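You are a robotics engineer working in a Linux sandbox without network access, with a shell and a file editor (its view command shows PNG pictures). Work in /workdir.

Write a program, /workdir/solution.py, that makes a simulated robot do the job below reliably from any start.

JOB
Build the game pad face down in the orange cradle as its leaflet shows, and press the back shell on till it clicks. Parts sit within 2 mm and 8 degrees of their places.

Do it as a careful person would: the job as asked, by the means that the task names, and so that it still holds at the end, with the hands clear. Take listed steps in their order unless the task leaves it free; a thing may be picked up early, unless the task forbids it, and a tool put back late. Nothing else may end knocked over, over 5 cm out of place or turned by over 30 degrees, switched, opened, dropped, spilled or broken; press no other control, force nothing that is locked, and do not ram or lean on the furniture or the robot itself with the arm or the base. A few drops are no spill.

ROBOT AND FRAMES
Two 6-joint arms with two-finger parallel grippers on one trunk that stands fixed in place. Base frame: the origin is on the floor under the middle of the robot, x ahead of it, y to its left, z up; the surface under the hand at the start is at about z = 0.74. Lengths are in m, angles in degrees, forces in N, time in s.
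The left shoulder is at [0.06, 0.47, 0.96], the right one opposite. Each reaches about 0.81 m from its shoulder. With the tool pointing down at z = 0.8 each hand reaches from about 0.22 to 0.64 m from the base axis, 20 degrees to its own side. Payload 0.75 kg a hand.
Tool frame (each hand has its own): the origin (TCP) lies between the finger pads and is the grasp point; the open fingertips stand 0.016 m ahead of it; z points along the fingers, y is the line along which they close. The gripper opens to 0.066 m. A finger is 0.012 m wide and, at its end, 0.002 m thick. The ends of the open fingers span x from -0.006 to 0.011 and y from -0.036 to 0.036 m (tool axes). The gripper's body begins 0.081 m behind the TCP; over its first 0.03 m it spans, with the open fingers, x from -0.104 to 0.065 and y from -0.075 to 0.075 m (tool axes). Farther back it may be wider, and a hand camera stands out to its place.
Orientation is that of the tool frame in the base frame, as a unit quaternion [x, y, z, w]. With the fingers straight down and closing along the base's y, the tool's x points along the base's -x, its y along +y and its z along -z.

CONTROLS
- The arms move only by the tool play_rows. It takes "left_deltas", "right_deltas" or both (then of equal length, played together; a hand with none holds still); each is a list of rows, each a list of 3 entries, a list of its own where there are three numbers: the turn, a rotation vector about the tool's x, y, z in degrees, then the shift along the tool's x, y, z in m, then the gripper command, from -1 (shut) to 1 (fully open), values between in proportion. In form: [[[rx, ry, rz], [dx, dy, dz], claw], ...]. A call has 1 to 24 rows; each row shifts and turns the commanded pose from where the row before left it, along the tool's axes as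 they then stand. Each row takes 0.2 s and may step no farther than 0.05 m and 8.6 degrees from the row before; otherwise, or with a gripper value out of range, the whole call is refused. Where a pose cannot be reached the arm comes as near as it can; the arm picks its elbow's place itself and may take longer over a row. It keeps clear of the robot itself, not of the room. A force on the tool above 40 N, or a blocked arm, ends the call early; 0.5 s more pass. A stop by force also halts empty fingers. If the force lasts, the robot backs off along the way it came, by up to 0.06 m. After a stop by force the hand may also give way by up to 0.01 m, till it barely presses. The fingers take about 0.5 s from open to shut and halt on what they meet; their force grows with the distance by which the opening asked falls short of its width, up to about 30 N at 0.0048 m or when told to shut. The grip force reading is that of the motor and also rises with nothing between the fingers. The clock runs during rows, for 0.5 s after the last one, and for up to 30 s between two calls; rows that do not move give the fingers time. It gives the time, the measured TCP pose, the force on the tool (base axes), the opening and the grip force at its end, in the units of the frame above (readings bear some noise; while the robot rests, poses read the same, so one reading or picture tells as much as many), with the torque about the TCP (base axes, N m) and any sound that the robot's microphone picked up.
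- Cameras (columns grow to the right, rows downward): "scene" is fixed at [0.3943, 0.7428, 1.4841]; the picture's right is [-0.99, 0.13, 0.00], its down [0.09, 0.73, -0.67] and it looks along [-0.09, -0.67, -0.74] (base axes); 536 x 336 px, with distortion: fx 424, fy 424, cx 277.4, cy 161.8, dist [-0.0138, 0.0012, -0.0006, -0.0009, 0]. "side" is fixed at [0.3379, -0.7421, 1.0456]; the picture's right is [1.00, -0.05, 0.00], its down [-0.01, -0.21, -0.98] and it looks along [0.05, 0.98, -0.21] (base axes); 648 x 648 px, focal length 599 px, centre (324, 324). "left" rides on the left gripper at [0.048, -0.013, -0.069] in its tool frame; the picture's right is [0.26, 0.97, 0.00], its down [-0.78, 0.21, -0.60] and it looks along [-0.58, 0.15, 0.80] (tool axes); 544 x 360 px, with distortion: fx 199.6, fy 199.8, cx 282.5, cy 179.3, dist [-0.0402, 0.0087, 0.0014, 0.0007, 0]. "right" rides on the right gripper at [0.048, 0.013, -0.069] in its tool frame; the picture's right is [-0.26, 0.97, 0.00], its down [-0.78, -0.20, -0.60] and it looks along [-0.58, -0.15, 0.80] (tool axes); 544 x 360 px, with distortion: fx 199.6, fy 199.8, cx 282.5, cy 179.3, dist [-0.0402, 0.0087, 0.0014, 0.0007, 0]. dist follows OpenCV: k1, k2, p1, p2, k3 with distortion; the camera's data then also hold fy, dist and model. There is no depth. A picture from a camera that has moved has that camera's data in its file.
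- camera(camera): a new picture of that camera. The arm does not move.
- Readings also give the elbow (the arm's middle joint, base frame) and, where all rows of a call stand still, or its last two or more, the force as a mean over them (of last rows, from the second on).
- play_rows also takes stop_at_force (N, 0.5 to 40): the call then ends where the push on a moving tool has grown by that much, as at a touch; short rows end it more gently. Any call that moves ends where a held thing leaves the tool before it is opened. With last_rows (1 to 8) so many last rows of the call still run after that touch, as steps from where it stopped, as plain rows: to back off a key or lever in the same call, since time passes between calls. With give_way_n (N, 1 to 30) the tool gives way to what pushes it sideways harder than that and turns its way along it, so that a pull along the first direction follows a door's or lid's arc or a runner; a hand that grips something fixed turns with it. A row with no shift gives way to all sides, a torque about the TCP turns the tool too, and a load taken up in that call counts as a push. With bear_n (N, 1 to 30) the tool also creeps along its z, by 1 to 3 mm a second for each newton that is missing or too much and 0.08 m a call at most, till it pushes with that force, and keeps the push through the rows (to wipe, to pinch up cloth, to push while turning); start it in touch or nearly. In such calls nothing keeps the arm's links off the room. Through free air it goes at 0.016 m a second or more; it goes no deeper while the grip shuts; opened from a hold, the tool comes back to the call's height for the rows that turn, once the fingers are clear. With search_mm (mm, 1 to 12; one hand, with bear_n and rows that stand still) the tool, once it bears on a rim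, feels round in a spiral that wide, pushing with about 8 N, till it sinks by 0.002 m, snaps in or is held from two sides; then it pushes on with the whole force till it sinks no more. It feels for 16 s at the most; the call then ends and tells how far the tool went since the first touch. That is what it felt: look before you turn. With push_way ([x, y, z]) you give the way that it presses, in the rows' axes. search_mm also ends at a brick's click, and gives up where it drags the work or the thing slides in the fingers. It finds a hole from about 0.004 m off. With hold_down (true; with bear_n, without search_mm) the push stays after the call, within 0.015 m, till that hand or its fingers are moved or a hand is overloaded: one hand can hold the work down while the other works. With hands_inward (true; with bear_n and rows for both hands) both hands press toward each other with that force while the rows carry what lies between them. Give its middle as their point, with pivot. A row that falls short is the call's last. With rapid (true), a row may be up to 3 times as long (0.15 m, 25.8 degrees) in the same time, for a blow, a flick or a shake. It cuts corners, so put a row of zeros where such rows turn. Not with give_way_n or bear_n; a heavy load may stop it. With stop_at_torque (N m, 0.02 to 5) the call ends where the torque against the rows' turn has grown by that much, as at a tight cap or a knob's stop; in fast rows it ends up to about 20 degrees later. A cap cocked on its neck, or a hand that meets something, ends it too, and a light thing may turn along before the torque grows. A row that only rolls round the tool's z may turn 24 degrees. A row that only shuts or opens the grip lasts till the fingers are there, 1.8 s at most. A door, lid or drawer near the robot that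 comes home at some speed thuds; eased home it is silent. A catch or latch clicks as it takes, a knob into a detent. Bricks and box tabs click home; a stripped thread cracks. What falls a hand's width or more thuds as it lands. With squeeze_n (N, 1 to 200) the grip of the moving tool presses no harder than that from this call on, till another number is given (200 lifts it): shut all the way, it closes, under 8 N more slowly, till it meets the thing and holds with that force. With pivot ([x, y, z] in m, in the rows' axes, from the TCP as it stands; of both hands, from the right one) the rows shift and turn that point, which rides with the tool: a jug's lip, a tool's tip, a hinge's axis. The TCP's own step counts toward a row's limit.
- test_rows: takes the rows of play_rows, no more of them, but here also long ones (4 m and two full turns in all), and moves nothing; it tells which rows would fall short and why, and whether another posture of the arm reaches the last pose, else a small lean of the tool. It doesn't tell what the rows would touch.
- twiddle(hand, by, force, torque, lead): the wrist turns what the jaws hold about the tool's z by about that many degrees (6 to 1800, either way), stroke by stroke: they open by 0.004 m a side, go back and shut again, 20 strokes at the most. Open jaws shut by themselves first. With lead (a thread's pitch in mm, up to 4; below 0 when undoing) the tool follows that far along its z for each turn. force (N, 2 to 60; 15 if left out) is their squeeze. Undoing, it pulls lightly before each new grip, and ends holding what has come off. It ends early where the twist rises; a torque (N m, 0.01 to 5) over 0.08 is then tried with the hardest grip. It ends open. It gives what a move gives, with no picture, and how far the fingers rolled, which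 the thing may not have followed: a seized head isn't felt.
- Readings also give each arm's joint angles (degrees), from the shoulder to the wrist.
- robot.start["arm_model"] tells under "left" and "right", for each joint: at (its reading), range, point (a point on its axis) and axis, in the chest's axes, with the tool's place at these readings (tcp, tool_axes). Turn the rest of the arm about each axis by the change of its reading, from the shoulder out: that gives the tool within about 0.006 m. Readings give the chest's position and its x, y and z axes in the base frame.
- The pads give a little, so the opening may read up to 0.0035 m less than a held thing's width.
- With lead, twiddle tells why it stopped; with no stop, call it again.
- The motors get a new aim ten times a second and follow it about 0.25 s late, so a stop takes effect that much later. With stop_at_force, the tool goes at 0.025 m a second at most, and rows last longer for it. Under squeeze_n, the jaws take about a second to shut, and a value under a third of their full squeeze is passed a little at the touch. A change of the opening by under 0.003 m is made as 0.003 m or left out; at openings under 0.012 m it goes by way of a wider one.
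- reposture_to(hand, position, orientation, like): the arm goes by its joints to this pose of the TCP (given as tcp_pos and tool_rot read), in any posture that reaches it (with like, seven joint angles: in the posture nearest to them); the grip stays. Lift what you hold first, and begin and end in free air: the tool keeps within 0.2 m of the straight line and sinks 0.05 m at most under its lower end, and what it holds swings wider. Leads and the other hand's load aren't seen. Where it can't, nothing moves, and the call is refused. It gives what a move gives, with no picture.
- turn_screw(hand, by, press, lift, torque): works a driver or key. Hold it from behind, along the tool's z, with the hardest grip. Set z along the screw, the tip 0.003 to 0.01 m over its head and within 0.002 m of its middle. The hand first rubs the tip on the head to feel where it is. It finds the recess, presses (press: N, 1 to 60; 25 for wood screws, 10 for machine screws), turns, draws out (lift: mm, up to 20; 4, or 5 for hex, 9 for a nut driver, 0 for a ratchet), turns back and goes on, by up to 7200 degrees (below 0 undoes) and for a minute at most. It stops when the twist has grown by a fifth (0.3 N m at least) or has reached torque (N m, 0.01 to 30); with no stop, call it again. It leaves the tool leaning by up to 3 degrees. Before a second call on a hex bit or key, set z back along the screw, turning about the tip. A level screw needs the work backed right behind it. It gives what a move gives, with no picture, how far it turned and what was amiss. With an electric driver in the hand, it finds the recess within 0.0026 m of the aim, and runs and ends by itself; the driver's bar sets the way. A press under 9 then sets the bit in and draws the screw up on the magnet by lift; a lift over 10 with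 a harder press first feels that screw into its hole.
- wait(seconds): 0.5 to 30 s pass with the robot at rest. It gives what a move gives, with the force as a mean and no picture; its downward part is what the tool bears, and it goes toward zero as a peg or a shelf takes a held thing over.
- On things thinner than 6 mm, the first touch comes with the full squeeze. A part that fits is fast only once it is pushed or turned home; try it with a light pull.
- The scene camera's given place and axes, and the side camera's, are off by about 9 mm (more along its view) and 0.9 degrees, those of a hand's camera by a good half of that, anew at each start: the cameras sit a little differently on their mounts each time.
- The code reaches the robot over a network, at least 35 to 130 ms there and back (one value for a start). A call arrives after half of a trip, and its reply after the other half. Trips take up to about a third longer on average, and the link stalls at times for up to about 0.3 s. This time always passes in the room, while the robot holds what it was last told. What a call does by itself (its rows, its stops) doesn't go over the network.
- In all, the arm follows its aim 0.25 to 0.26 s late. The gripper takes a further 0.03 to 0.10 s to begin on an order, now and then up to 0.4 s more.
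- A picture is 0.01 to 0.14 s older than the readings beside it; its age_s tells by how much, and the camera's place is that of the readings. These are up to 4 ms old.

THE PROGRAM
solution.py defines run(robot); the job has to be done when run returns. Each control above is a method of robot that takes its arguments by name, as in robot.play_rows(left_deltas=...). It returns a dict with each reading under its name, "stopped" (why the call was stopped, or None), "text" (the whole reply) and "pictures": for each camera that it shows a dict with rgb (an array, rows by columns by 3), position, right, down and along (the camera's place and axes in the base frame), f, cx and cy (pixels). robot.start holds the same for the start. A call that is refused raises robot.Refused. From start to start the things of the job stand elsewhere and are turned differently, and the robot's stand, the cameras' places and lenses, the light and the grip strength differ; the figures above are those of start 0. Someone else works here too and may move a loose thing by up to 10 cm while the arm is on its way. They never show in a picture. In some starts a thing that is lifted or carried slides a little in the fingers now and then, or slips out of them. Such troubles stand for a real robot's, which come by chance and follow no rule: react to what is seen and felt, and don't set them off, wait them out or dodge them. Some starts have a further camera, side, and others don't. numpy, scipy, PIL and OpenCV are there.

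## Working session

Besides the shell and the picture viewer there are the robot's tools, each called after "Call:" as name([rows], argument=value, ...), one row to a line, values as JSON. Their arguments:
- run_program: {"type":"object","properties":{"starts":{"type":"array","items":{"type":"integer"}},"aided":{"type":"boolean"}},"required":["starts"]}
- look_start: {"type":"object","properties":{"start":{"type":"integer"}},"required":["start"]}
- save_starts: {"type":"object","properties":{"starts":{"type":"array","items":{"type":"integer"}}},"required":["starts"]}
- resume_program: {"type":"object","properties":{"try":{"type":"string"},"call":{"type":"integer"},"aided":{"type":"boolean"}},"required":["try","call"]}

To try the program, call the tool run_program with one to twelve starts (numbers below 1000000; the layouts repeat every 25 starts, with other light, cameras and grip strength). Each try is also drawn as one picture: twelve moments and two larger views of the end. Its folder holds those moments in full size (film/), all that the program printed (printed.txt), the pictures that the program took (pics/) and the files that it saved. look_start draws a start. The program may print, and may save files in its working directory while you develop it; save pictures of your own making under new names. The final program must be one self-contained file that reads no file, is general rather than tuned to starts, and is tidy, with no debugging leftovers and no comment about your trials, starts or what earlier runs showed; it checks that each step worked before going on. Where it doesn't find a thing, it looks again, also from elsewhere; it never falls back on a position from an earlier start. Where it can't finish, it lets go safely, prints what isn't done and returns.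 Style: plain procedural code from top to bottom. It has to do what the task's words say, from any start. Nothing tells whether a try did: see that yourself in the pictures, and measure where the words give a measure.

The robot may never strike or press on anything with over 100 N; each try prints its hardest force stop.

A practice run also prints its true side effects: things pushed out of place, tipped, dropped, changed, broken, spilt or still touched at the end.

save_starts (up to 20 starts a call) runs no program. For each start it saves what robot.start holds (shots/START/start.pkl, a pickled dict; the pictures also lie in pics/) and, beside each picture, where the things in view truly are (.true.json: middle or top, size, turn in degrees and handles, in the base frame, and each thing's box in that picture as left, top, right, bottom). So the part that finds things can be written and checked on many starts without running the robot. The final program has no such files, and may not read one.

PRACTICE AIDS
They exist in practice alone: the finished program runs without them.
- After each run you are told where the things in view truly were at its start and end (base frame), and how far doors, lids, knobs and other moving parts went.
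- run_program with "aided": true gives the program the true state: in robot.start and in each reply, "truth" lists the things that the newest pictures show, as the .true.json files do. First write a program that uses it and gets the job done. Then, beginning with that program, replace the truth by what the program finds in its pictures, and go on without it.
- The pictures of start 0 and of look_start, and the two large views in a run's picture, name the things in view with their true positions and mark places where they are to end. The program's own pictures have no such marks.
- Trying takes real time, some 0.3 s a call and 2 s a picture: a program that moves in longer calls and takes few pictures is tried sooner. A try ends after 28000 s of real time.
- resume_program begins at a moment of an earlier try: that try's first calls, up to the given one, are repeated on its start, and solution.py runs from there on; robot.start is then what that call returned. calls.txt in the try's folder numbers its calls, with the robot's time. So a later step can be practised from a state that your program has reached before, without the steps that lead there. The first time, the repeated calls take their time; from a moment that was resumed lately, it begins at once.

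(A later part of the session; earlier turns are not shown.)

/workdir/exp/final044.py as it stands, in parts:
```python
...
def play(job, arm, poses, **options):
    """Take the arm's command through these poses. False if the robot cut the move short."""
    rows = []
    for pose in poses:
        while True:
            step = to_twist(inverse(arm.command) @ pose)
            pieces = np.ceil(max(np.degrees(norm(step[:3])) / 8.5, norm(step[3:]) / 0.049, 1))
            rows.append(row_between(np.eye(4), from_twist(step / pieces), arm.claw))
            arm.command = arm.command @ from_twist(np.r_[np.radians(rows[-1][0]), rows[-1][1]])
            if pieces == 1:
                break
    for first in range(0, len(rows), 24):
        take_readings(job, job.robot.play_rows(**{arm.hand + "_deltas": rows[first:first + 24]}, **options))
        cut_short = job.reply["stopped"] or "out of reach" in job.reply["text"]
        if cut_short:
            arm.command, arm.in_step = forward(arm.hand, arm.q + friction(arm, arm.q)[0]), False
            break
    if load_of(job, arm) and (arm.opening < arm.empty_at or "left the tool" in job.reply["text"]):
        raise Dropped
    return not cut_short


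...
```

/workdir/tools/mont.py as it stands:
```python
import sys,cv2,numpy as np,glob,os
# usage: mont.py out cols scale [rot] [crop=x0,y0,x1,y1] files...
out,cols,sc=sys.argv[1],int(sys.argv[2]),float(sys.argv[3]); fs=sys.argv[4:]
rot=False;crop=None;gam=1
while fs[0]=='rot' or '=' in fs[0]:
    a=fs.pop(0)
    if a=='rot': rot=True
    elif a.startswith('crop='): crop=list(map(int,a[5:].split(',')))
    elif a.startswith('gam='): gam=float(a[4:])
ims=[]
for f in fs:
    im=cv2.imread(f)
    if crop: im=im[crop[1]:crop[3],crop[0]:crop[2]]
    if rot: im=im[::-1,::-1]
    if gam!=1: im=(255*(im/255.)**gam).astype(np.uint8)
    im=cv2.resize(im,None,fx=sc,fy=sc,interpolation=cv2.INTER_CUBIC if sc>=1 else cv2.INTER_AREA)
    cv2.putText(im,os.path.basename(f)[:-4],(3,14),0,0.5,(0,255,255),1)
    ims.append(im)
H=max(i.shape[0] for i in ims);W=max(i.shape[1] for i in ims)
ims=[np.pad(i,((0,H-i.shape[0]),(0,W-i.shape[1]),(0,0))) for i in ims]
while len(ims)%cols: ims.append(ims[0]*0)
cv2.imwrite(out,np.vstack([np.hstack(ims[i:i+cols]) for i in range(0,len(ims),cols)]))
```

View /tmp/m624.png

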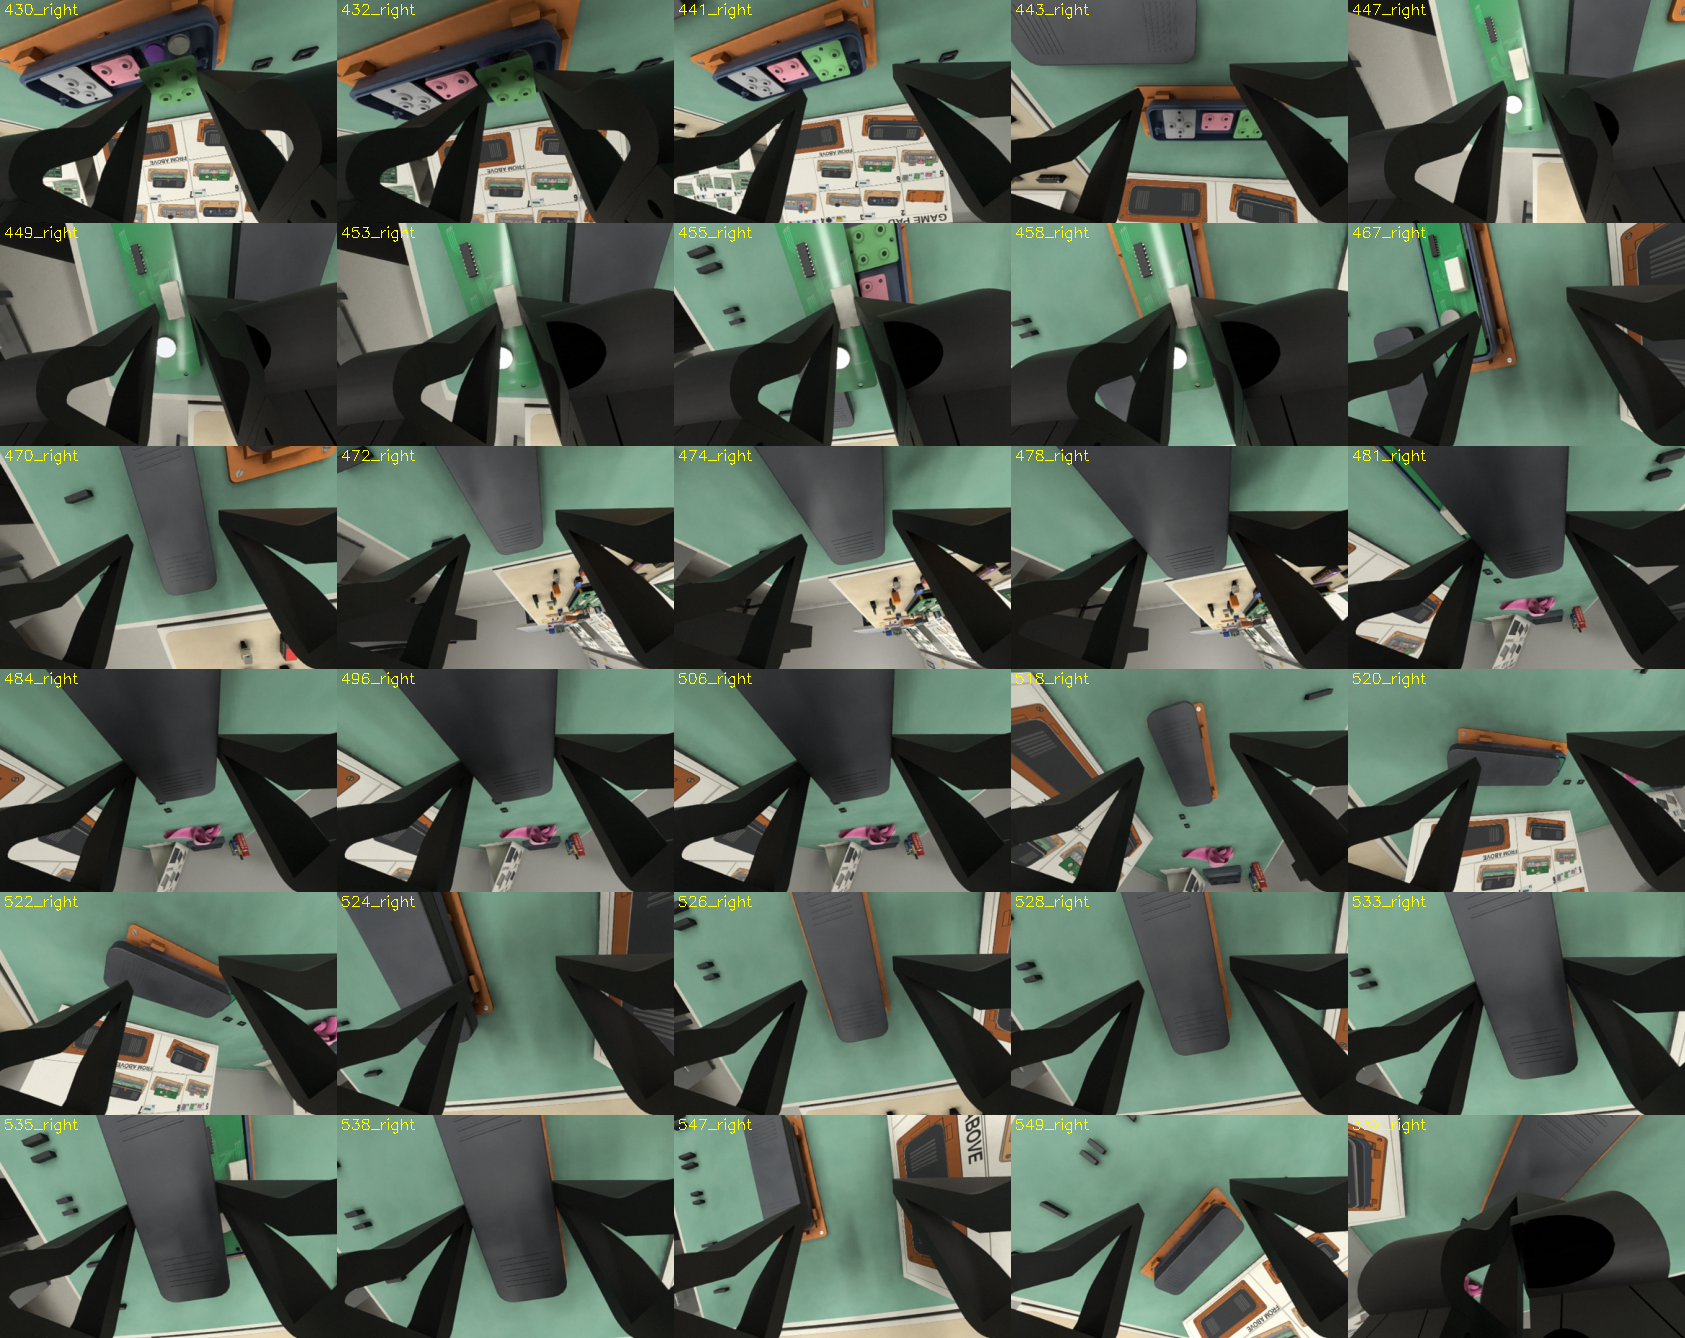

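Call:
run_program(starts=[606,607,609,611,612,614,615,616,617,618,619,621], aided=false)

```text
start 606: the program ran to its end; ended at 538 s after 406 calls; force stops 0; side effects: none; picture: runs/045_start606/film.png
truly, at the start (base frame, m): front shell middle [0.535, 0.232, 0.752], turned 21.0 degrees; direction key middle [0.468, 0.078, 0.747], turned -91.0 degrees; pad button middle [0.383, -0.275, 0.747], turned 61.0 degrees; pad button middle [0.54, -0.142, 0.747], turned 48.0 degrees; pad button middle [0.578, -0.097, 0.747], turned 46.0 degrees; pad button middle [0.225, -0.093, 0.747], turned 88.0 degrees; menu key middle [0.224, 0.028, 0.747], turned -74.0 degrees; menu key middle [0.537, -0.003, 0.747], turned -136.0 degrees; direction contact pad middle [0.369, 0.004, 0.742], turned -74.0 degrees; button contact pad middle [0.297, 0.027, 0.748], turned -95.0 degrees; menu contact pad middle [0.254, -0.037, 0.747], turned -100.0 degrees; pad circuit board middle [0.274, -0.167, 0.753], turned -89.0 degrees; back shell middle [0.362, -0.127, 0.748], turned -76.0 degrees; clock oscillator middle [0.415, -0.375, 0.751], turned -90.0 degrees
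truly, at the end (base frame, m): front shell middle [0.463, -0.065, 0.763], turned -90.0 degrees; direction key middle [0.463, -0.11, 0.755], turned 90.0 degrees; pad button middle [0.473, -0.011, 0.755], turned -159.0 degrees; pad button middle [0.472, -0.03, 0.755], turned 36.0 degrees; pad button middle [0.452, -0.01, 0.755], turned 83.0 degrees; pad button middle [0.453, -0.03, 0.755], turned -11.0 degrees; menu key middle [0.452, -0.075, 0.755], turned 90.0 degrees; menu key middle [0.452, -0.056, 0.755], turned -90.0 degrees; direction contact pad middle [0.463, -0.11, 0.765], turned -90.0 degrees; button contact pad middle [0.463, -0.02, 0.765], turned -90.0 degrees; menu contact pad middle [0.458, -0.065, 0.765], turned -91.0 degrees; pad circuit board middle [0.463, -0.065, 0.772], turned -90.0 degrees; back shell middle [0.463, -0.065, 0.774], turned -90.0 degrees; relay middle [0.415, -0.44, 0.758], turned -90.0 degrees; clock oscillator middle [0.415, -0.375, 0.751], turned -90.0 degrees; memory module middle [0.36, -0.535, 0.757], turned -90.0 degrees
The game pad is built and its back shell has clicked home.

start 607: the program ran to its end; ended at 505 s after 405 calls; force stops 0; side effects: none; picture: runs/045_start607/film.png
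truly, at the start (base frame, m): front shell middle [0.351, 0.158, 0.752], turned 19.0 degrees; direction key middle [0.485, -0.361, 0.747], turned -176.0 degrees; pad button middle [0.209, -0.279, 0.747], turned 161.0 degrees; pad button middle [0.566, -0.163, 0.747], turned -123.0 degrees; pad button middle [0.311, -0.389, 0.747], turned -110.0 degrees; pad button middle [0.583, -0.205, 0.747], turned 19.0 degrees; menu key middle [0.463, 0.038, 0.747], turned 32.0 degrees; menu key middle [0.56, -0.11, 0.747], turned -171.0 degrees; direction contact pad middle [0.357, -0.013, 0.742], turned -128.0 degrees; button contact pad middle [0.359, -0.116, 0.742], turned -96.0 degrees; menu contact pad middle [0.261, -0.094, 0.748], turned -93.0 degrees; pad circuit board middle [0.258, -0.282, 0.753], turned -91.0 degrees; back shell middle [0.346, -0.256, 0.748], turned 94.0 degrees; clock oscillator middle [0.415, -0.475, 0.751], turned -90.0 degrees; program chip middle [0.47, -0.475, 0.749], turned -90.0 degrees; leaflet middle [0.724, -0.173, 0.873], turned -87.0 degrees
truly, at the end (base frame, m): front shell middle [0.463, -0.165, 0.763], turned -90.0 degrees; direction key middle [0.462, -0.21, 0.755], turned -90.0 degrees; pad button middle [0.472, -0.13, 0.755], turned -118.0 degrees; pad button middle [0.453, -0.11, 0.755], turned -33.0 degrees; pad button middle [0.453, -0.13, 0.755], turned 39.0 degrees; menu key middle [0.452, -0.175, 0.755], turned -90.0 degrees; menu key middle [0.452, -0.156, 0.755], turned 90.0 degrees; direction contact pad middle [0.462, -0.21, 0.765], turned -90.0 degrees; button contact pad middle [0.462, -0.12, 0.765], turned -90.0 degrees; menu contact pad middle [0.458, -0.165, 0.765], turned -90.0 degrees; pad circuit board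 middle [0.462, -0.166, 0.772], turned -90.0 degrees; back shell middle [0.463, -0.165, 0.774], turned 90.0 degrees; contact cleaner can middle [0.283, 0.515, 0.792], turned -90.0 degrees; grease pot middle [0.283, 0.577, 0.765], turned -90.0 degrees; clock oscillator middle [0.415, -0.475, 0.751], turned -90.0 degrees; flux pen middle [0.283, 0.639, 0.799], turned -90.0 degrees
The game pad is built and its back shell has clicked home.

start 609: the program ran to its end; ended at 629 s after 462 calls; force stops 0; side effects: none; picture: runs/045_start609/film.png
truly, at the start (base frame, m): front shell middle [0.431, 0.213, 0.752], turned -134.0 degrees; direction key middle [0.569, 0.162, 0.747], turned 116.0 degrees; pad button middle [0.342, -0.074, 0.747], turned 4.0 degrees; pad button middle [0.577, 0.045, 0.747], turned 65.0 degrees; pad button middle [0.561, -0.104, 0.747], turned -88.0 degrees; pad button middle [0.542, -0.265, 0.747], turned -11.0 degrees; menu key middle [0.602, 0.229, 0.747], turned 141.0 degrees; menu key middle [0.495, -0.207, 0.747], turned -45.0 degrees; direction contact pad middle [0.365, 0.057, 0.742], turned -116.0 degrees; button contact pad middle [0.293, 0.099, 0.748], turned -89.0 degrees; menu contact pad middle [0.26, -0.011, 0.742], turned -82.0 degrees; pad circuit board middle [0.246, -0.161, 0.75], turned -90.0 degrees; back shell middle [0.35, -0.2, 0.748], turned -96.0 degrees; pink cloth middle [0.466, 0.383, 0.759], its own corners [[0.438, 0.344, 0.741], [0.393, 0.415, 0.76], [0.396, 0.357, 0.757], [0.597, 0.319, 0.757]], 23% lying open; clock oscillator middle [0.415, -0.375, 0.751], turned -90.0 degrees
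truly, at the end (base frame, m): front shell middle [0.463, -0.065, 0.763], turned -90.0 degrees; direction key middle [0.463, -0.11, 0.755], turned 90.0 degrees; pad button middle [0.473, -0.01, 0.755], turned -80.0 degrees; pad button middle [0.473, -0.03, 0.755], turned 19.0 degrees; pad button middle [0.453, -0.01, 0.755], turned -70.0 degrees; pad button middle [0.453, -0.03, 0.755], turned 108.0 degrees; menu key middle [0.452, -0.075, 0.755], turned 90.0 degrees; menu key middle [0.452, -0.055, 0.755], turned 90.0 degrees; direction contact pad middle [0.463, -0.11, 0.765], turned -90.0 degrees; button contact pad middle [0.463, -0.02, 0.765], turned -90.0 degrees; menu contact pad middle [0.458, -0.065, 0.765], turned -91.0 degrees; pad circuit board middle [0.463, -0.065, 0.772], turned -90.0 degrees; back shell middle [0.463, -0.065, 0.774], turned 90.0 degrees; relay middle [0.415, -0.44, 0.758], turned -90.0 degrees; memory module middle [0.36, -0.535, 0.757], turned -90.0 degrees; clock oscillator middle [0.415, -0.375, 0.751], turned -90.0 degrees
The game pad is built and its back shell has clicked home.

start 611: the program ran to its end; ended at 537 s after 412 calls; force stops 0; side effects: none; picture: runs/045_start611/film.png
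truly, at the start (base frame, m): front shell middle [0.394, 0.083, 0.752], turned -102.0 degrees; direction key middle [0.563, -0.011, 0.747], turned -137.0 degrees; pad button middle [0.583, -0.187, 0.747], turned -128.0 degrees; pad button middle [0.486, -0.212, 0.747], turned 83.0 degrees; pad button middle [0.539, -0.083, 0.747], turned -97.0 degrees; pad button middle [0.615, -0.277, 0.747], turned -32.0 degrees; menu key middle [0.525, -0.18, 0.747], turned -94.0 degrees; menu key middle [0.491, 0.07, 0.747], turned -114.0 degrees; direction contact pad middle [0.287, 0.16, 0.742], turned -76.0 degrees; button contact pad middle [0.249, 0.026, 0.748], turned -80.0 degrees; menu contact pad middle [0.266, -0.049, 0.75], turned -86.0 degrees; pad circuit board middle [0.268, -0.2, 0.753], turned -100.0 degrees; back shell middle [0.367, -0.147, 0.748], turned -82.0 degrees; clock oscillator middle [0.415, -0.375, 0.751], turned -90.0 degrees; program chip middle [0.47, -0.375, 0.749], turned -90.0 degrees; relay middle [0.415, -0.44, 0.758], turned -90.0 degrees
truly, at the end (base frame, m): front shell middle [0.463, -0.065, 0.763], turned -90.0 degrees; direction key middle [0.463, -0.11, 0.755], turned 180.0 degrees; pad button middle [0.473, -0.011, 0.755], turned -45.0 degrees; pad button middle [0.473, -0.03, 0.755], turned -157.0 degrees; pad button middle [0.453, -0.01, 0.755], turned -93.0 degrees; pad button middle [0.452, -0.03, 0.755], turned -23.0 degrees; menu key middle [0.451, -0.056, 0.755], turned -90.0 degrees; menu key middle [0.451, -0.075, 0.755], turned -90.0 degrees; direction contact pad middle [0.462, -0.11, 0.765], turned -89.0 degrees; button contact pad middle [0.463, -0.02, 0.765], turned 90.0 degrees; menu contact pad middle [0.457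, -0.065, 0.765], turned -90.0 degrees; pad circuit board middle [0.462, -0.065, 0.772], turned -90.0 degrees; back shell middle [0.463, -0.065, 0.774], turned 90.0 degrees; relay middle [0.415, -0.44, 0.758], turned -90.0 degrees; memory module middle [0.36, -0.535, 0.757], turned -90.0 degrees; clock oscillator middle [0.415, -0.375, 0.751], turned -90.0 degrees
The game pad is built and its back shell has clicked home.

start 612: the program ran to its end; ended at 598 s after 441 calls; force stops 0; side effects: none; picture: runs/045_start612/film.png
truly, at the start (base frame, m): front shell middle [0.461, 0.302, 0.752], turned 92.0 degrees; direction key middle [0.541, -0.029, 0.747], turned -41.0 degrees; pad button middle [0.506, -0.112, 0.747], turned 167.0 degrees; pad button middle [0.354, 0.097, 0.747], turned 46.0 degrees; pad button middle [0.377, 0.048, 0.747], turned 2.0 degrees; pad button middle [0.274, -0.178, 0.747], turned 129.0 degrees; menu key middle [0.533, 0.126, 0.747], turned -149.0 degrees; menu key middle [0.441, -0.159, 0.747], turned -54.0 degrees; direction contact pad middle [0.383, 0.254, 0.742], turned -92.0 degrees; button contact pad middle [0.365, 0.176, 0.742], turned -54.0 degrees; menu contact pad middle [0.232, 0.035, 0.742], turned -91.0 degrees; pad circuit board middle [0.298, -0.056, 0.751], turned -92.0 degrees; back shell middle [0.37, -0.068, 0.748], turned -88.0 degrees; clock oscillator middle [0.415, -0.275, 0.751], turned -90.0 degrees; pink cloth middle [0.466, 0.483, 0.759], its own corners [[0.438, 0.444, 0.741], [0.393, 0.515, 0.76], [0.396, 0.457, 0.757], [0.597, 0.419, 0.757]], 23% lying open; program chip middle [0.47, -0.275, 0.749], turned -90.0 degrees
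truly, at the end (base frame, m): front shell middle [0.463, 0.035, 0.763], turned -90.0 degrees; direction key middle [0.463, -0.009, 0.755], turned -91.0 degrees; pad button middle [0.473, 0.09, 0.755], turned 103.0 degrees; pad button middle [0.473, 0.07, 0.755], turned -37.0 degrees; pad button middle [0.452, 0.091, 0.755], turned 50.0 degrees; pad button middle [0.453, 0.07, 0.755], turned -11.0 degrees; menu key middle [0.451, 0.026, 0.755], turned -90.0 degrees; menu key middle [0.452, 0.045, 0.755], turned 90.0 degrees; direction contact pad middle [0.463, -0.009, 0.765], turned 90.0 degrees; button contact pad middle [0.463, 0.08, 0.765], turned 90.0 degrees; menu contact pad middle [0.458, 0.035, 0.765], turned -90.0 degrees; pad circuit board middle [0.463, 0.035, 0.772], turned -90.0 degrees; back shell middle [0.463, 0.035, 0.774], turned -90.0 degrees; memory module middle [0.36, -0.435, 0.757], turned -90.0 degrees; memory module middle [0.415, -0.435, 0.757], turned -90.0 degrees; relay middle [0.415, -0.34, 0.758], turned -90.0 degrees
The game pad is built and its back shell has clicked home.

start 614: the program ran to its end; ended at 600 s after 429 calls; force stops 0; side effects: none; picture: runs/045_start614/film.png
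truly, at the start (base frame, m): front shell middle [0.353, 0.037, 0.752], turned -94.0 degrees; direction key middle [0.367, 0.205, 0.747], turned -52.0 degrees; pad button middle [0.465, -0.236, 0.747], turned -170.0 degrees; pad button middle [0.551, 0.041, 0.747], turned 2.0 degrees; pad button middle [0.531, -0.226, 0.747], turned 50.0 degrees; pad button middle [0.515, -0.266, 0.747], turned -106.0 degrees; menu key middle [0.54, 0.243, 0.747], turned -14.0 degrees; menu key middle [0.223, -0.057, 0.747], turned -116.0 degrees; direction contact pad middle [0.26, 0.121, 0.748], turned -90.0 degrees; button contact pad middle [0.272, 0.045, 0.748], turned -87.0 degrees; menu contact pad middle [0.254, -0.011, 0.742], turned -88.0 degrees; pad circuit board middle [0.273, -0.18, 0.753], turned -90.0 degrees; back shell middle [0.352, -0.189, 0.748], turned -96.0 degrees; clock oscillator middle [0.415, -0.375, 0.751], turned -90.0 degrees; program chip middle [0.47, -0.375, 0.749], turned -90.0 degrees; relay middle [0.415, -0.44, 0.758], turned -90.0 degrees
truly, at the end (base frame, m): front shell middle [0.463, -0.065, 0.763], turned -90.0 degrees; direction key middle [0.462, -0.111, 0.755], turned -90.0 degrees; pad button middle [0.473, -0.011, 0.755], turned 113.0 degrees; pad button middle [0.472, -0.03, 0.755], turned 11.0 degrees; pad button middle [0.452, -0.011, 0.755], turned 95.0 degrees; pad button middle [0.452, -0.03, 0.755], turned 39.0 degrees; menu key middle [0.452, -0.075, 0.755], turned -90.0 degrees; menu key middle [0.452, -0.056, 0.755], turned 90.0 degrees; direction contact pad middle [0.463, -0.111, 0.765], turned -90.0 degrees; button contact pad middle [0.462, -0.021, 0.765], turned 90.0 degrees; menu contact pad middle [0.458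, -0.065, 0.765], turned -90.0 degrees; pad circuit board middle [0.462, -0.066, 0.772], turned -90.0 degrees; back shell middle [0.463, -0.065, 0.774], turned 90.0 degrees; relay middle [0.415, -0.44, 0.758], turned -90.0 degrees; memory module middle [0.36, -0.535, 0.757], turned -90.0 degrees; clock oscillator middle [0.415, -0.375, 0.751], turned -90.0 degrees
The game pad is built and its back shell has clicked home.

start 615: the program ran to its end; ended at 628 s after 474 calls; force stops 0; side effects: none; picture: runs/045_start615/film.png
truly, at the start (base frame, m): front shell middle [0.391, 0.276, 0.752], turned 160.0 degrees; direction key middle [0.638, 0.055, 0.747], turned 26.0 degrees; pad button middle [0.662, -0.095, 0.747], turned -105.0 degrees; pad button middle [0.625, -0.123, 0.747], turned -149.0 degrees; pad button middle [0.657, -0.18, 0.747], turned 29.0 degrees; pad button middle [0.436, -0.212, 0.747], turned -136.0 degrees; menu key middle [0.491, 0.149, 0.747], turned -105.0 degrees; menu key middle [0.468, 0.187, 0.747], turned -153.0 degrees; direction contact pad middle [0.425, 0.133, 0.742], turned -67.0 degrees; button contact pad middle [0.411, 0.059, 0.742], turned -69.0 degrees; menu contact pad middle [0.321, 0.01, 0.75], turned -126.0 degrees; pad circuit board middle [0.313, -0.117, 0.753], turned -86.0 degrees; back shell middle [0.405, -0.069, 0.748], turned -94.0 degrees; clock oscillator middle [0.465, -0.325, 0.751], turned -90.0 degrees; program chip middle [0.52, -0.325, 0.749], turned -90.0 degrees; relay middle [0.465, -0.39, 0.758], turned -90.0 degrees
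truly, at the end (base frame, m): front shell middle [0.513, -0.015, 0.763], turned -90.0 degrees; direction key middle [0.512, -0.061, 0.755], turned -90.0 degrees; pad button middle [0.523, 0.04, 0.755], turned -98.0 degrees; pad button middle [0.522, 0.019, 0.755], turned -137.0 degrees; pad button middle [0.502, 0.04, 0.755], turned 29.0 degrees; pad button middle [0.503, 0.019, 0.755], turned -2.0 degrees; menu key middle [0.501, -0.006, 0.755], turned -90.0 degrees; menu key middle [0.501, -0.025, 0.755], turned -90.0 degrees; direction contact pad middle [0.512, -0.061, 0.765], turned -90.0 degrees; button contact pad middle [0.513, 0.03, 0.765], turned -90.0 degrees; menu contact pad middle [0.508, -0.015, 0.765], turned -91.0 degrees; pad circuit board middle [0.512, -0.015, 0.772], turned -90.0 degrees; back shell middle [0.513, -0.015, 0.774], turned -90.0 degrees; memory module middle [0.41, -0.485, 0.757], turned -90.0 degrees; relay middle [0.465, -0.39, 0.758], turned -90.0 degrees; memory module middle [0.465, -0.485, 0.757], turned -90.0 degrees
The menu contact pad has slipped out of the fingers.
The game pad is built and its back shell has clicked home.

start 616: the program ran to its end; ended at 514 s after 381 calls; force stops 0; side effects: none; picture: runs/045_start616/film.png
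truly, at the start (base frame, m): front shell middle [0.417, 0.173, 0.752], turned 143.0 degrees; direction key middle [0.617, -0.079, 0.747], turned -121.0 degrees; pad button middle [0.592, -0.246, 0.747], turned 166.0 degrees; pad button middle [0.619, -0.162, 0.747], turned -44.0 degrees; pad button middle [0.284, -0.094, 0.747], turned -12.0 degrees; pad button middle [0.446, -0.299, 0.747], turned -87.0 degrees; menu key middle [0.427, -0.075, 0.747], turned -25.0 degrees; menu key middle [0.515, -0.243, 0.747], turned 105.0 degrees; direction contact pad middle [0.411, 0.026, 0.742], turned -101.0 degrees; button contact pad middle [0.331, -0.026, 0.75], turned -95.0 degrees; menu contact pad middle [0.323, -0.095, 0.75], turned -90.0 degrees; pad circuit board middle [0.317, -0.265, 0.753], turned -88.0 degrees; back shell middle [0.393, -0.209, 0.748], turned -90.0 degrees; clock oscillator middle [0.465, -0.425, 0.751], turned -90.0 degrees; pink cloth middle [0.516, 0.333, 0.759], its own corners [[0.488, 0.295, 0.741], [0.443, 0.365, 0.76], [0.446, 0.308, 0.757], [0.647, 0.27, 0.757]], 23% lying open; program chip middle [0.52, -0.425, 0.749], turned -90.0 degrees
truly, at the end (base frame, m): front shell middle [0.513, -0.115, 0.763], turned -90.0 degrees; direction key middle [0.513, -0.16, 0.755], turned 180.0 degrees; pad button middle [0.523, -0.06, 0.755], turned -86.0 degrees; pad button middle [0.523, -0.08, 0.755], turned -28.0 degrees; pad button middle [0.503, -0.06, 0.755], turned -158.0 degrees; pad button middle [0.503, -0.08, 0.755], turned 176.0 degrees; menu key middle [0.502, -0.105, 0.755], turned 90.0 degrees; menu key middle [0.502, -0.124, 0.755], turned 90.0 degrees; direction contact pad middle [0.513, -0.16, 0.765], turned -90.0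 degrees; button contact pad middle [0.513, -0.07, 0.765], turned 89.0 degrees; menu contact pad middle [0.508, -0.115, 0.765], turned -90.0 degrees; pad circuit board middle [0.513, -0.115, 0.772], turned -90.0 degrees; back shell middle [0.513, -0.115, 0.774], turned 90.0 degrees; contact cleaner can middle [0.333, 0.565, 0.792], turned -90.0 degrees; clock oscillator middle [0.465, -0.425, 0.751], turned -90.0 degrees; relay middle [0.465, -0.49, 0.758], turned -90.0 degrees
The game pad is built and its back shell has clicked home.

start 617: the program ran to its end; ended at 573 s after 440 calls; force stops 0; side effects: none; picture: runs/045_start617/film.png
truly, at the start (base frame, m): front shell middle [0.345, 0.008, 0.752], turned 88.0 degrees; direction key middle [0.415, 0.051, 0.747], turned -64.0 degrees; pad button middle [0.554, 0.041, 0.747], turned 30.0 degrees; pad button middle [0.555, 0.004, 0.747], turned 176.0 degrees; pad button middle [0.261, -0.288, 0.747], turned 32.0 degrees; pad button middle [0.57, -0.041, 0.747], turned -125.0 degrees; menu key middle [0.47, 0.153, 0.747], turned 139.0 degrees; menu key middle [0.414, -0.083, 0.747], turned -144.0 degrees; direction contact pad middle [0.363, 0.147, 0.742], turned -88.0 degrees; button contact pad middle [0.271, 0.01, 0.749], turned -90.0 degrees; menu contact pad middle [0.35, -0.128, 0.742], turned -106.0 degrees; pad circuit board middle [0.26, -0.181, 0.753], turned -89.0 degrees; back shell middle [0.406, -0.232, 0.748], turned -150.0 degrees; clock oscillator middle [0.415, -0.375, 0.751], turned -90.0 degrees; program chip middle [0.47, -0.375, 0.749], turned -90.0 degrees; relay middle [0.415, -0.44, 0.758], turned -90.0 degrees
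truly, at the end (base frame, m): front shell middle [0.463, -0.065, 0.763], turned -90.0 degrees; direction key middle [0.463, -0.11, 0.755], turned -90.0 degrees; pad button middle [0.472, -0.01, 0.755], turned -4.0 degrees; pad button middle [0.473, -0.031, 0.755], turned -124.0 degrees; pad button middle [0.453, -0.01, 0.755], turned 148.0 degrees; pad button middle [0.453, -0.03, 0.755], turned -141.0 degrees; menu key middle [0.452, -0.075, 0.755], turned 89.0 degrees; menu key middle [0.451, -0.056, 0.755], turned -90.0 degrees; direction contact pad middle [0.462, -0.11, 0.765], turned -90.0 degrees; button contact pad middle [0.462, -0.02, 0.765], turned 90.0 degrees; menu contact pad middle [0.457, -0.065, 0.765], turned -91.0 degrees; pad circuit board middle [0.462, -0.065, 0.772], turned -90.0 degrees; back shell middle [0.463, -0.065, 0.774], turned 90.0 degrees; relay middle [0.415, -0.44, 0.758], turned -90.0 degrees; memory module middle [0.36, -0.535, 0.757], turned -90.0 degrees; clock oscillator middle [0.415, -0.375, 0.751], turned -90.0 degrees
The front shell has slipped out of the fingers.
The game pad is built and its back shell has clicked home.

start 618: the program ran to its end; ended at 577 s after 427 calls; force stops 0; side effects: none; picture: runs/045_start618/film.png
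truly, at the start (base frame, m): front shell middle [0.46, 0.216, 0.752], turned -118.0 degrees; direction key middle [0.583, 0.049, 0.747], turned -19.0 degrees; pad button middle [0.292, 0.0, 0.747], turned -74.0 degrees; pad button middle [0.609, -0.053, 0.747], turned 175.0 degrees; pad button middle [0.463, -0.205, 0.747], turned 166.0 degrees; pad button middle [0.497, -0.177, 0.747], turned 17.0 degrees; menu key middle [0.577, 0.161, 0.747], turned 21.0 degrees; menu key middle [0.52, -0.138, 0.747], turned -74.0 degrees; direction contact pad middle [0.321, 0.145, 0.742], turned -115.0 degrees; button contact pad middle [0.339, 0.061, 0.742], turned -74.0 degrees; menu contact pad middle [0.25, 0.087, 0.747], turned -110.0 degrees; pad circuit board middle [0.279, -0.114, 0.753], turned -101.0 degrees; back shell middle [0.375, -0.11, 0.748], turned -81.0 degrees; pink cloth middle [0.466, 0.433, 0.759], its own corners [[0.438, 0.394, 0.741], [0.393, 0.465, 0.76], [0.396, 0.407, 0.757], [0.597, 0.369, 0.757]], 23% lying open; clock oscillator middle [0.415, -0.325, 0.751], turned -90.0 degrees
truly, at the end (base frame, m): front shell middle [0.463, -0.015, 0.763], turned -90.0 degrees; direction key middle [0.462, -0.061, 0.755], turned -90.0 degrees; pad button middle [0.473, 0.039, 0.755], turned -59.0 degrees; pad button middle [0.472, 0.019, 0.755], turned 161.0 degrees; pad button middle [0.453, 0.039, 0.755], turned -111.0 degrees; pad button middle [0.453, 0.019, 0.755], turned 57.0 degrees; menu key middle [0.452, -0.025, 0.755], turned -90.0 degrees; menu key middle [0.452, -0.006, 0.755], turned -90.0 degrees; direction contact pad middle [0.463, -0.06, 0.765], turned -90.0 degrees; button contact pad middle [0.462, 0.03, 0.765], turned 90.0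 degrees; menu contact pad middle [0.458, -0.015, 0.765], turned -90.0 degrees; pad circuit board middle [0.462, -0.015, 0.772], turned -90.0 degrees; back shell middle [0.463, -0.015, 0.774], turned -90.0 degrees; memory module middle [0.36, -0.485, 0.757], turned -90.0 degrees; relay middle [0.415, -0.39, 0.758], turned -90.0 degrees; clock oscillator middle [0.415, -0.325, 0.751], turned -90.0 degrees
The game pad is built and its back shell has clicked home.

start 619: the program ran to its end; ended at 609 s after 447 calls; force stops 0; side effects: none; picture: runs/045_start619/film.png
truly, at the start (base frame, m): front shell middle [0.444, 0.005, 0.752], turned 45.0 degrees; direction key middle [0.54, 0.189, 0.747], turned -56.0 degrees; pad button middle [0.613, -0.128, 0.747], turned 52.0 degrees; pad button middle [0.53, -0.306, 0.747], turned 89.0 degrees; pad button middle [0.417, -0.141, 0.747], turned 2.0 degrees; pad button middle [0.487, -0.268, 0.747], turned -3.0 degrees; menu key middle [0.297, -0.008, 0.747], turned -2.0 degrees; menu key middle [0.582, -0.211, 0.747], turned 69.0 degrees; direction contact pad middle [0.375, 0.141, 0.742], turned -78.0 degrees; button contact pad middle [0.305, 0.035, 0.749], turned -93.0 degrees; menu contact pad middle [0.366, -0.111, 0.742], turned -96.0 degrees; pad circuit board middle [0.302, -0.21, 0.752], turned -94.0 degrees; back shell middle [0.406, -0.253, 0.748], turned -95.0 degrees; clock oscillator middle [0.465, -0.425, 0.751], turned -90.0 degrees; program chip middle [0.52, -0.425, 0.749], turned -90.0 degrees; relay middle [0.465, -0.49, 0.758], turned -90.0 degrees
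truly, at the end (base frame, m): front shell middle [0.513, -0.115, 0.763], turned -90.0 degrees; direction key middle [0.512, -0.16, 0.755], turned -90.0 degrees; pad button middle [0.523, -0.06, 0.755], turned 106.0 degrees; pad button middle [0.523, -0.08, 0.755], turned -159.0 degrees; pad button middle [0.502, -0.06, 0.755], turned 7.0 degrees; pad button middle [0.502, -0.08, 0.755], turned -4.0 degrees; menu key middle [0.501, -0.124, 0.755], turned 90.0 degrees; direction contact pad middle [0.512, -0.16, 0.765], turned -90.0 degrees; button contact pad middle [0.512, -0.07, 0.765], turned 90.0 degrees; menu contact pad middle [0.507, -0.115, 0.765], turned -90.0 degrees; pad circuit board middle [0.512, -0.115, 0.772], turned -90.0 degrees; back shell middle [0.513, -0.115, 0.774], turned 90.0 degrees; contact cleaner can middle [0.333, 0.565, 0.792], turned -90.0 degrees; clock oscillator middle [0.465, -0.425, 0.751], turned -90.0 degrees; relay middle [0.465, -0.49, 0.758], turned -90.0 degrees; memory module middle [0.41, -0.585, 0.757], turned -90.0 degrees
The game pad is built and its back shell has clicked home.

start 621: the program ran to its end; ended at 553 s after 431 calls; force stops 0; side effects: none; picture: runs/045_start621/film.png
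truly, at the start (base frame, m): front shell middle [0.486, 0.17, 0.752], turned -78.0 degrees; direction key middle [0.428, 0.013, 0.747], turned -172.0 degrees; pad button middle [0.602, -0.042, 0.747], turned -136.0 degrees; pad button middle [0.277, -0.065, 0.747], turned 64.0 degrees; pad button middle [0.633, -0.091, 0.747], turned 153.0 degrees; pad button middle [0.277, -0.147, 0.747], turned -44.0 degrees; menu key middle [0.407, -0.048, 0.747], turned -76.0 degrees; menu key middle [0.622, -0.128, 0.747], turned -49.0 degrees; direction contact pad middle [0.36, 0.152, 0.742], turned -68.0 degrees; button contact pad middle [0.33, 0.034, 0.75], turned -127.0 degrees; menu contact pad middle [0.332, -0.044, 0.75], turned -106.0 degrees; pad circuit board middle [0.323, -0.18, 0.753], turned -90.0 degrees; back shell middle [0.423, -0.174, 0.748], turned -68.0 degrees; clock oscillator middle [0.465, -0.375, 0.751], turned -90.0 degrees; program chip middle [0.52, -0.375, 0.749], turned -90.0 degrees; relay middle [0.465, -0.44, 0.758], turned -90.0 degrees
truly, at the end (base frame, m): front shell middle [0.513, -0.065, 0.763], turned -90.0 degrees; direction key middle [0.513, -0.11, 0.755], turned 180.0 degrees; pad button middle [0.523, -0.011, 0.755], turned -97.0 degrees; pad button middle [0.523, -0.03, 0.755], turned -121.0 degrees; pad button middle [0.503, -0.01, 0.755], turned -165.0 degrees; pad button middle [0.503, -0.03, 0.755], turned 167.0 degrees; menu key middle [0.502, -0.075, 0.755], turned -90.0 degrees; menu key middle [0.502, -0.056, 0.755], turned -90.0 degrees; direction contact pad middle [0.513, -0.11, 0.765], turned 90.0 degrees; button contact pad middle [0.513, -0.02, 0.765], turned 90.0 degrees; menu contact pad middle [0.508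, -0.065, 0.765], turned -91.0 degrees; pad circuit board middle [0.513, -0.065, 0.772], turned -90.0 degrees; back shell middle [0.513, -0.065, 0.774], turned -90.0 degrees; memory module middle [0.41, -0.535, 0.757], turned -90.0 degrees; relay middle [0.465, -0.44, 0.758], turned -90.0 degrees; contact cleaner can middle [0.333, 0.615, 0.792], turned -90.0 degrees
The front shell has slipped out of the fingers.
The game pad is built and its back shell has clicked home.
```

```bash
cd /workdir; a=$(ls runs/045_start607/pics/*.png | tail -24 | head -10); b=$(ls runs/045_start619/pics/*.png | tail -52 | head -20 | awk 'NR%2==1'); python tools/mont.py /tmp/m6.png 5 0.65 $a $b; cmp solution.py exp/final044.py && echo same
```

```text
same
```

View /tmp/m6.png

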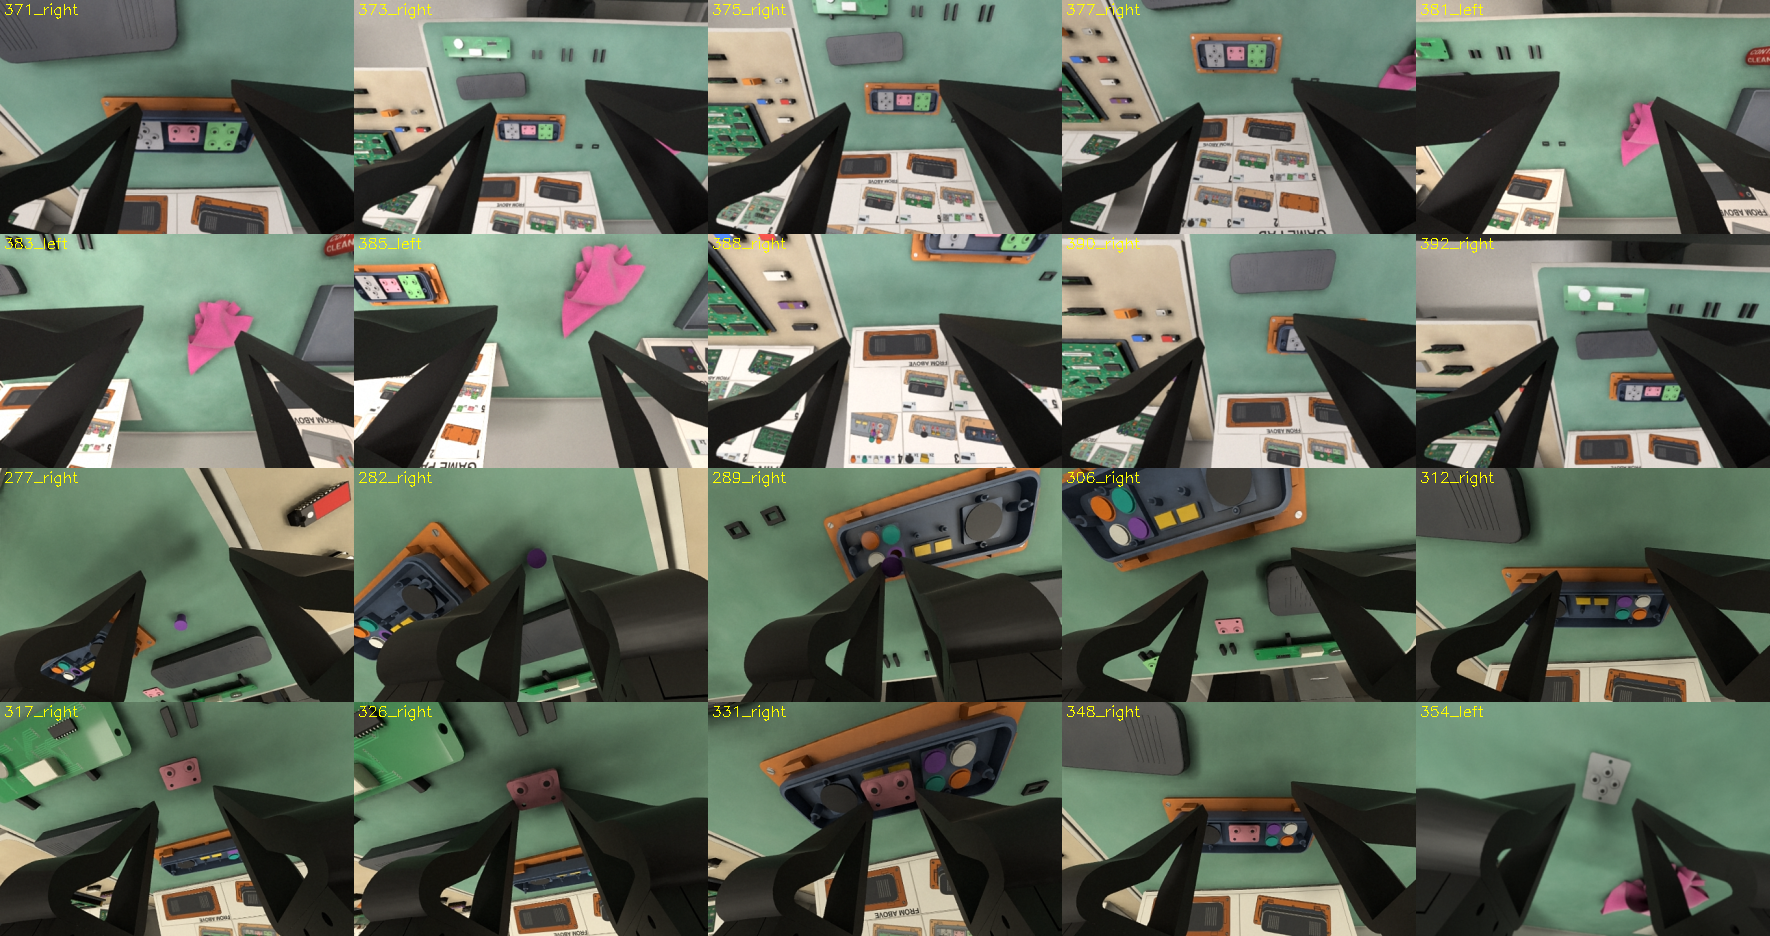

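Call:
run_program(starts=[622], aided=false)

```text
start 622: the program ran to its end; ended at 587 s after 351 calls; force stops 3, the hardest at 47 N; side effects: pad key0 on the floor; picture: runs/046_start622/film.png
truly, at the start (base frame, m): front shell middle [0.371, -0.034, 0.752], turned -98.0 degrees; direction key middle [0.464, 0.058, 0.747], turned -103.0 degrees; pad button middle [0.468, -0.273, 0.747], turned -151.0 degrees; pad button middle [0.228, -0.323, 0.747], turned -176.0 degrees; pad button middle [0.535, -0.094, 0.747], turned 85.0 degrees; pad button middle [0.532, -0.322, 0.747], turned -76.0 degrees; menu key middle [0.418, 0.137, 0.747], turned -118.0 degrees; menu key middle [0.46, 0.176, 0.747], turned -10.0 degrees; direction contact pad middle [0.326, 0.108, 0.742], turned -61.0 degrees; button contact pad middle [0.287, -0.002, 0.748], turned -81.0 degrees; menu contact pad middle [0.25, -0.092, 0.746], turned -100.0 degrees; pad circuit board middle [0.248, -0.216, 0.751], turned -85.0 degrees; back shell middle [0.347, -0.247, 0.748], turned -87.0 degrees; clock oscillator middle [0.415, -0.425, 0.751], turned -90.0 degrees; program chip middle [0.47, -0.425, 0.749], turned -90.0 degrees; relay middle [0.415, -0.49, 0.758], turned -90.0 degrees
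truly, at the end (base frame, m): front shell middle [0.463, -0.114, 0.763], turned -90.0 degrees; direction key middle [0.467, 0.045, 0.747], turned -104.0 degrees; pad button middle [0.468, -0.273, 0.747], turned -151.0 degrees; pad button middle [0.228, -0.323, 0.747], turned -176.0 degrees; pad button middle [0.535, -0.094, 0.747], turned 85.0 degrees; pad button middle [0.532, -0.322, 0.747], turned -76.0 degrees; menu key middle [-0.52, 0.299, 0.004], turned -141.0 degrees; menu key middle [0.465, 0.169, 0.744], turned -10.0 degrees; direction contact pad middle [0.326, 0.108, 0.742], turned -61.0 degrees; button contact pad middle [0.287, -0.002, 0.748], turned -81.0 degrees; menu contact pad middle [0.25, -0.092, 0.746], turned -100.0 degrees; pad circuit board middle [0.248, -0.216, 0.751], turned -85.0 degrees; back shell middle [0.347, -0.247, 0.748], turned -87.0 degrees; contact cleaner can middle [0.283, 0.565, 0.792], turned -90.0 degrees; clock oscillator middle [0.415, -0.425, 0.751], turned -90.0 degrees; relay middle [0.415, -0.49, 0.758], turned -90.0 degrees
The game pad is not finished. Not fitted: first menu key, second menu key, direction key, orange button, teal button, white button, purple button, menu contact pad, direction contact pad, button contact pad, circuit board, back shell
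```

```bash
cd /workdir; cmp solution.py exp/final044.py && echo same; ls runs/046_start622/pics | grep png | tr '\n' ' ' | sed 's/.png//g; s/_right/R/g; s/_left/L/g' | cut -c1-500; echo; sed -n 30,110p runs/046_start622/calls.txt | sed 's/play_rows/p/; s/camera/C/; s/ s / /' | tr '\n' ';'; P=runs/046_start622/pics; python tools/mont.py /tmp/m622.png 5 0.62 $(ls $P/*.png | grep -v 000_ | sed -n 12,41p)
```

```text
same
000L 000R 000_scene 000_side 007R 009R 012R 016L 018L 021L 025R 027R 032R 034R 038R 048R 051R 058L 061L 063L 066L 068L 074L 078L 080L 083L 089L 091L 094L 096L 098L 101L 103L 107R 110R 112R 115R 117R 119R 122R 124R 128L 130L 132L 135L 137L 139L 142L 144L 148R 150R 152R 154R 156R 159R 161R 163R 166R 168R 171L 173L 176L 178L 180L 182L 185L 188R 190R 192R 196L 198L 200L 202L 205L 207L 209L 211L 213L 216L 218L 220L 222L 225R 228R 230R 233L 235L 237L 239L 242L 244L 246L 249R 251R 253R 256R 258R 260R 2

30 52.8 C;31 54.0 p;32 55.0 p;33 56.0 p;34 57.0 p;35 58.0 p;36 59.6 p;37 60.3 p;38 62.0 p;39 62.1 C;40 63.9 p;41 64.0 C;42 68.5 p;43 72.0 p;44 73.3 p;45 74.1 reposture_to;46 75.9 p;47 76.0 C;48 78.0 p;49 78.1 C;50 80.9 p;51 81.0 C;52 83.2 p;53 83.3 C;54 86.2 p;55 86.3 C;56 88.5 p;57 89.7 p;58 90.5 reposture_to;59 92.5 p;60 92.6 C;61 94.2 p;62 95.8 p;63 95.9 C;64 98.9 p;65 99.0 C;66 101.3 p;67 101.4 C;68 102.7 p;69 104.6 p;70 105.4 reposture_to;71 109.2 p;72 109.3 C;73 112.5 p;74 112.6 C;75 116.6 p;76 116.7 C;77 118.9 p;78 119.0 C;79 121.7 p;80 121.8 C;81 126.7 p;82 126.8 C;83 130.2 p;84 130.3 C;85 133.6 p;86 137.8 p;87 137.9 C;88 143.4 p;89 143.5 C;90 147.5 p;91 147.6 C;92 151.5 p;93 151.6 C;94 155.5 p;95 155.6 C;96 158.8 p;97 158.9 C;98 161.1 p;99 161.2 C;100 163.3 p;101 163.5 C;102 166.9 p;103 169.9 p;104 170.0 C;105 172.2 p;106 172.2 C;107 174.9 p;108 174.9 C;109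 180.6 p;110 180.7 C;
```

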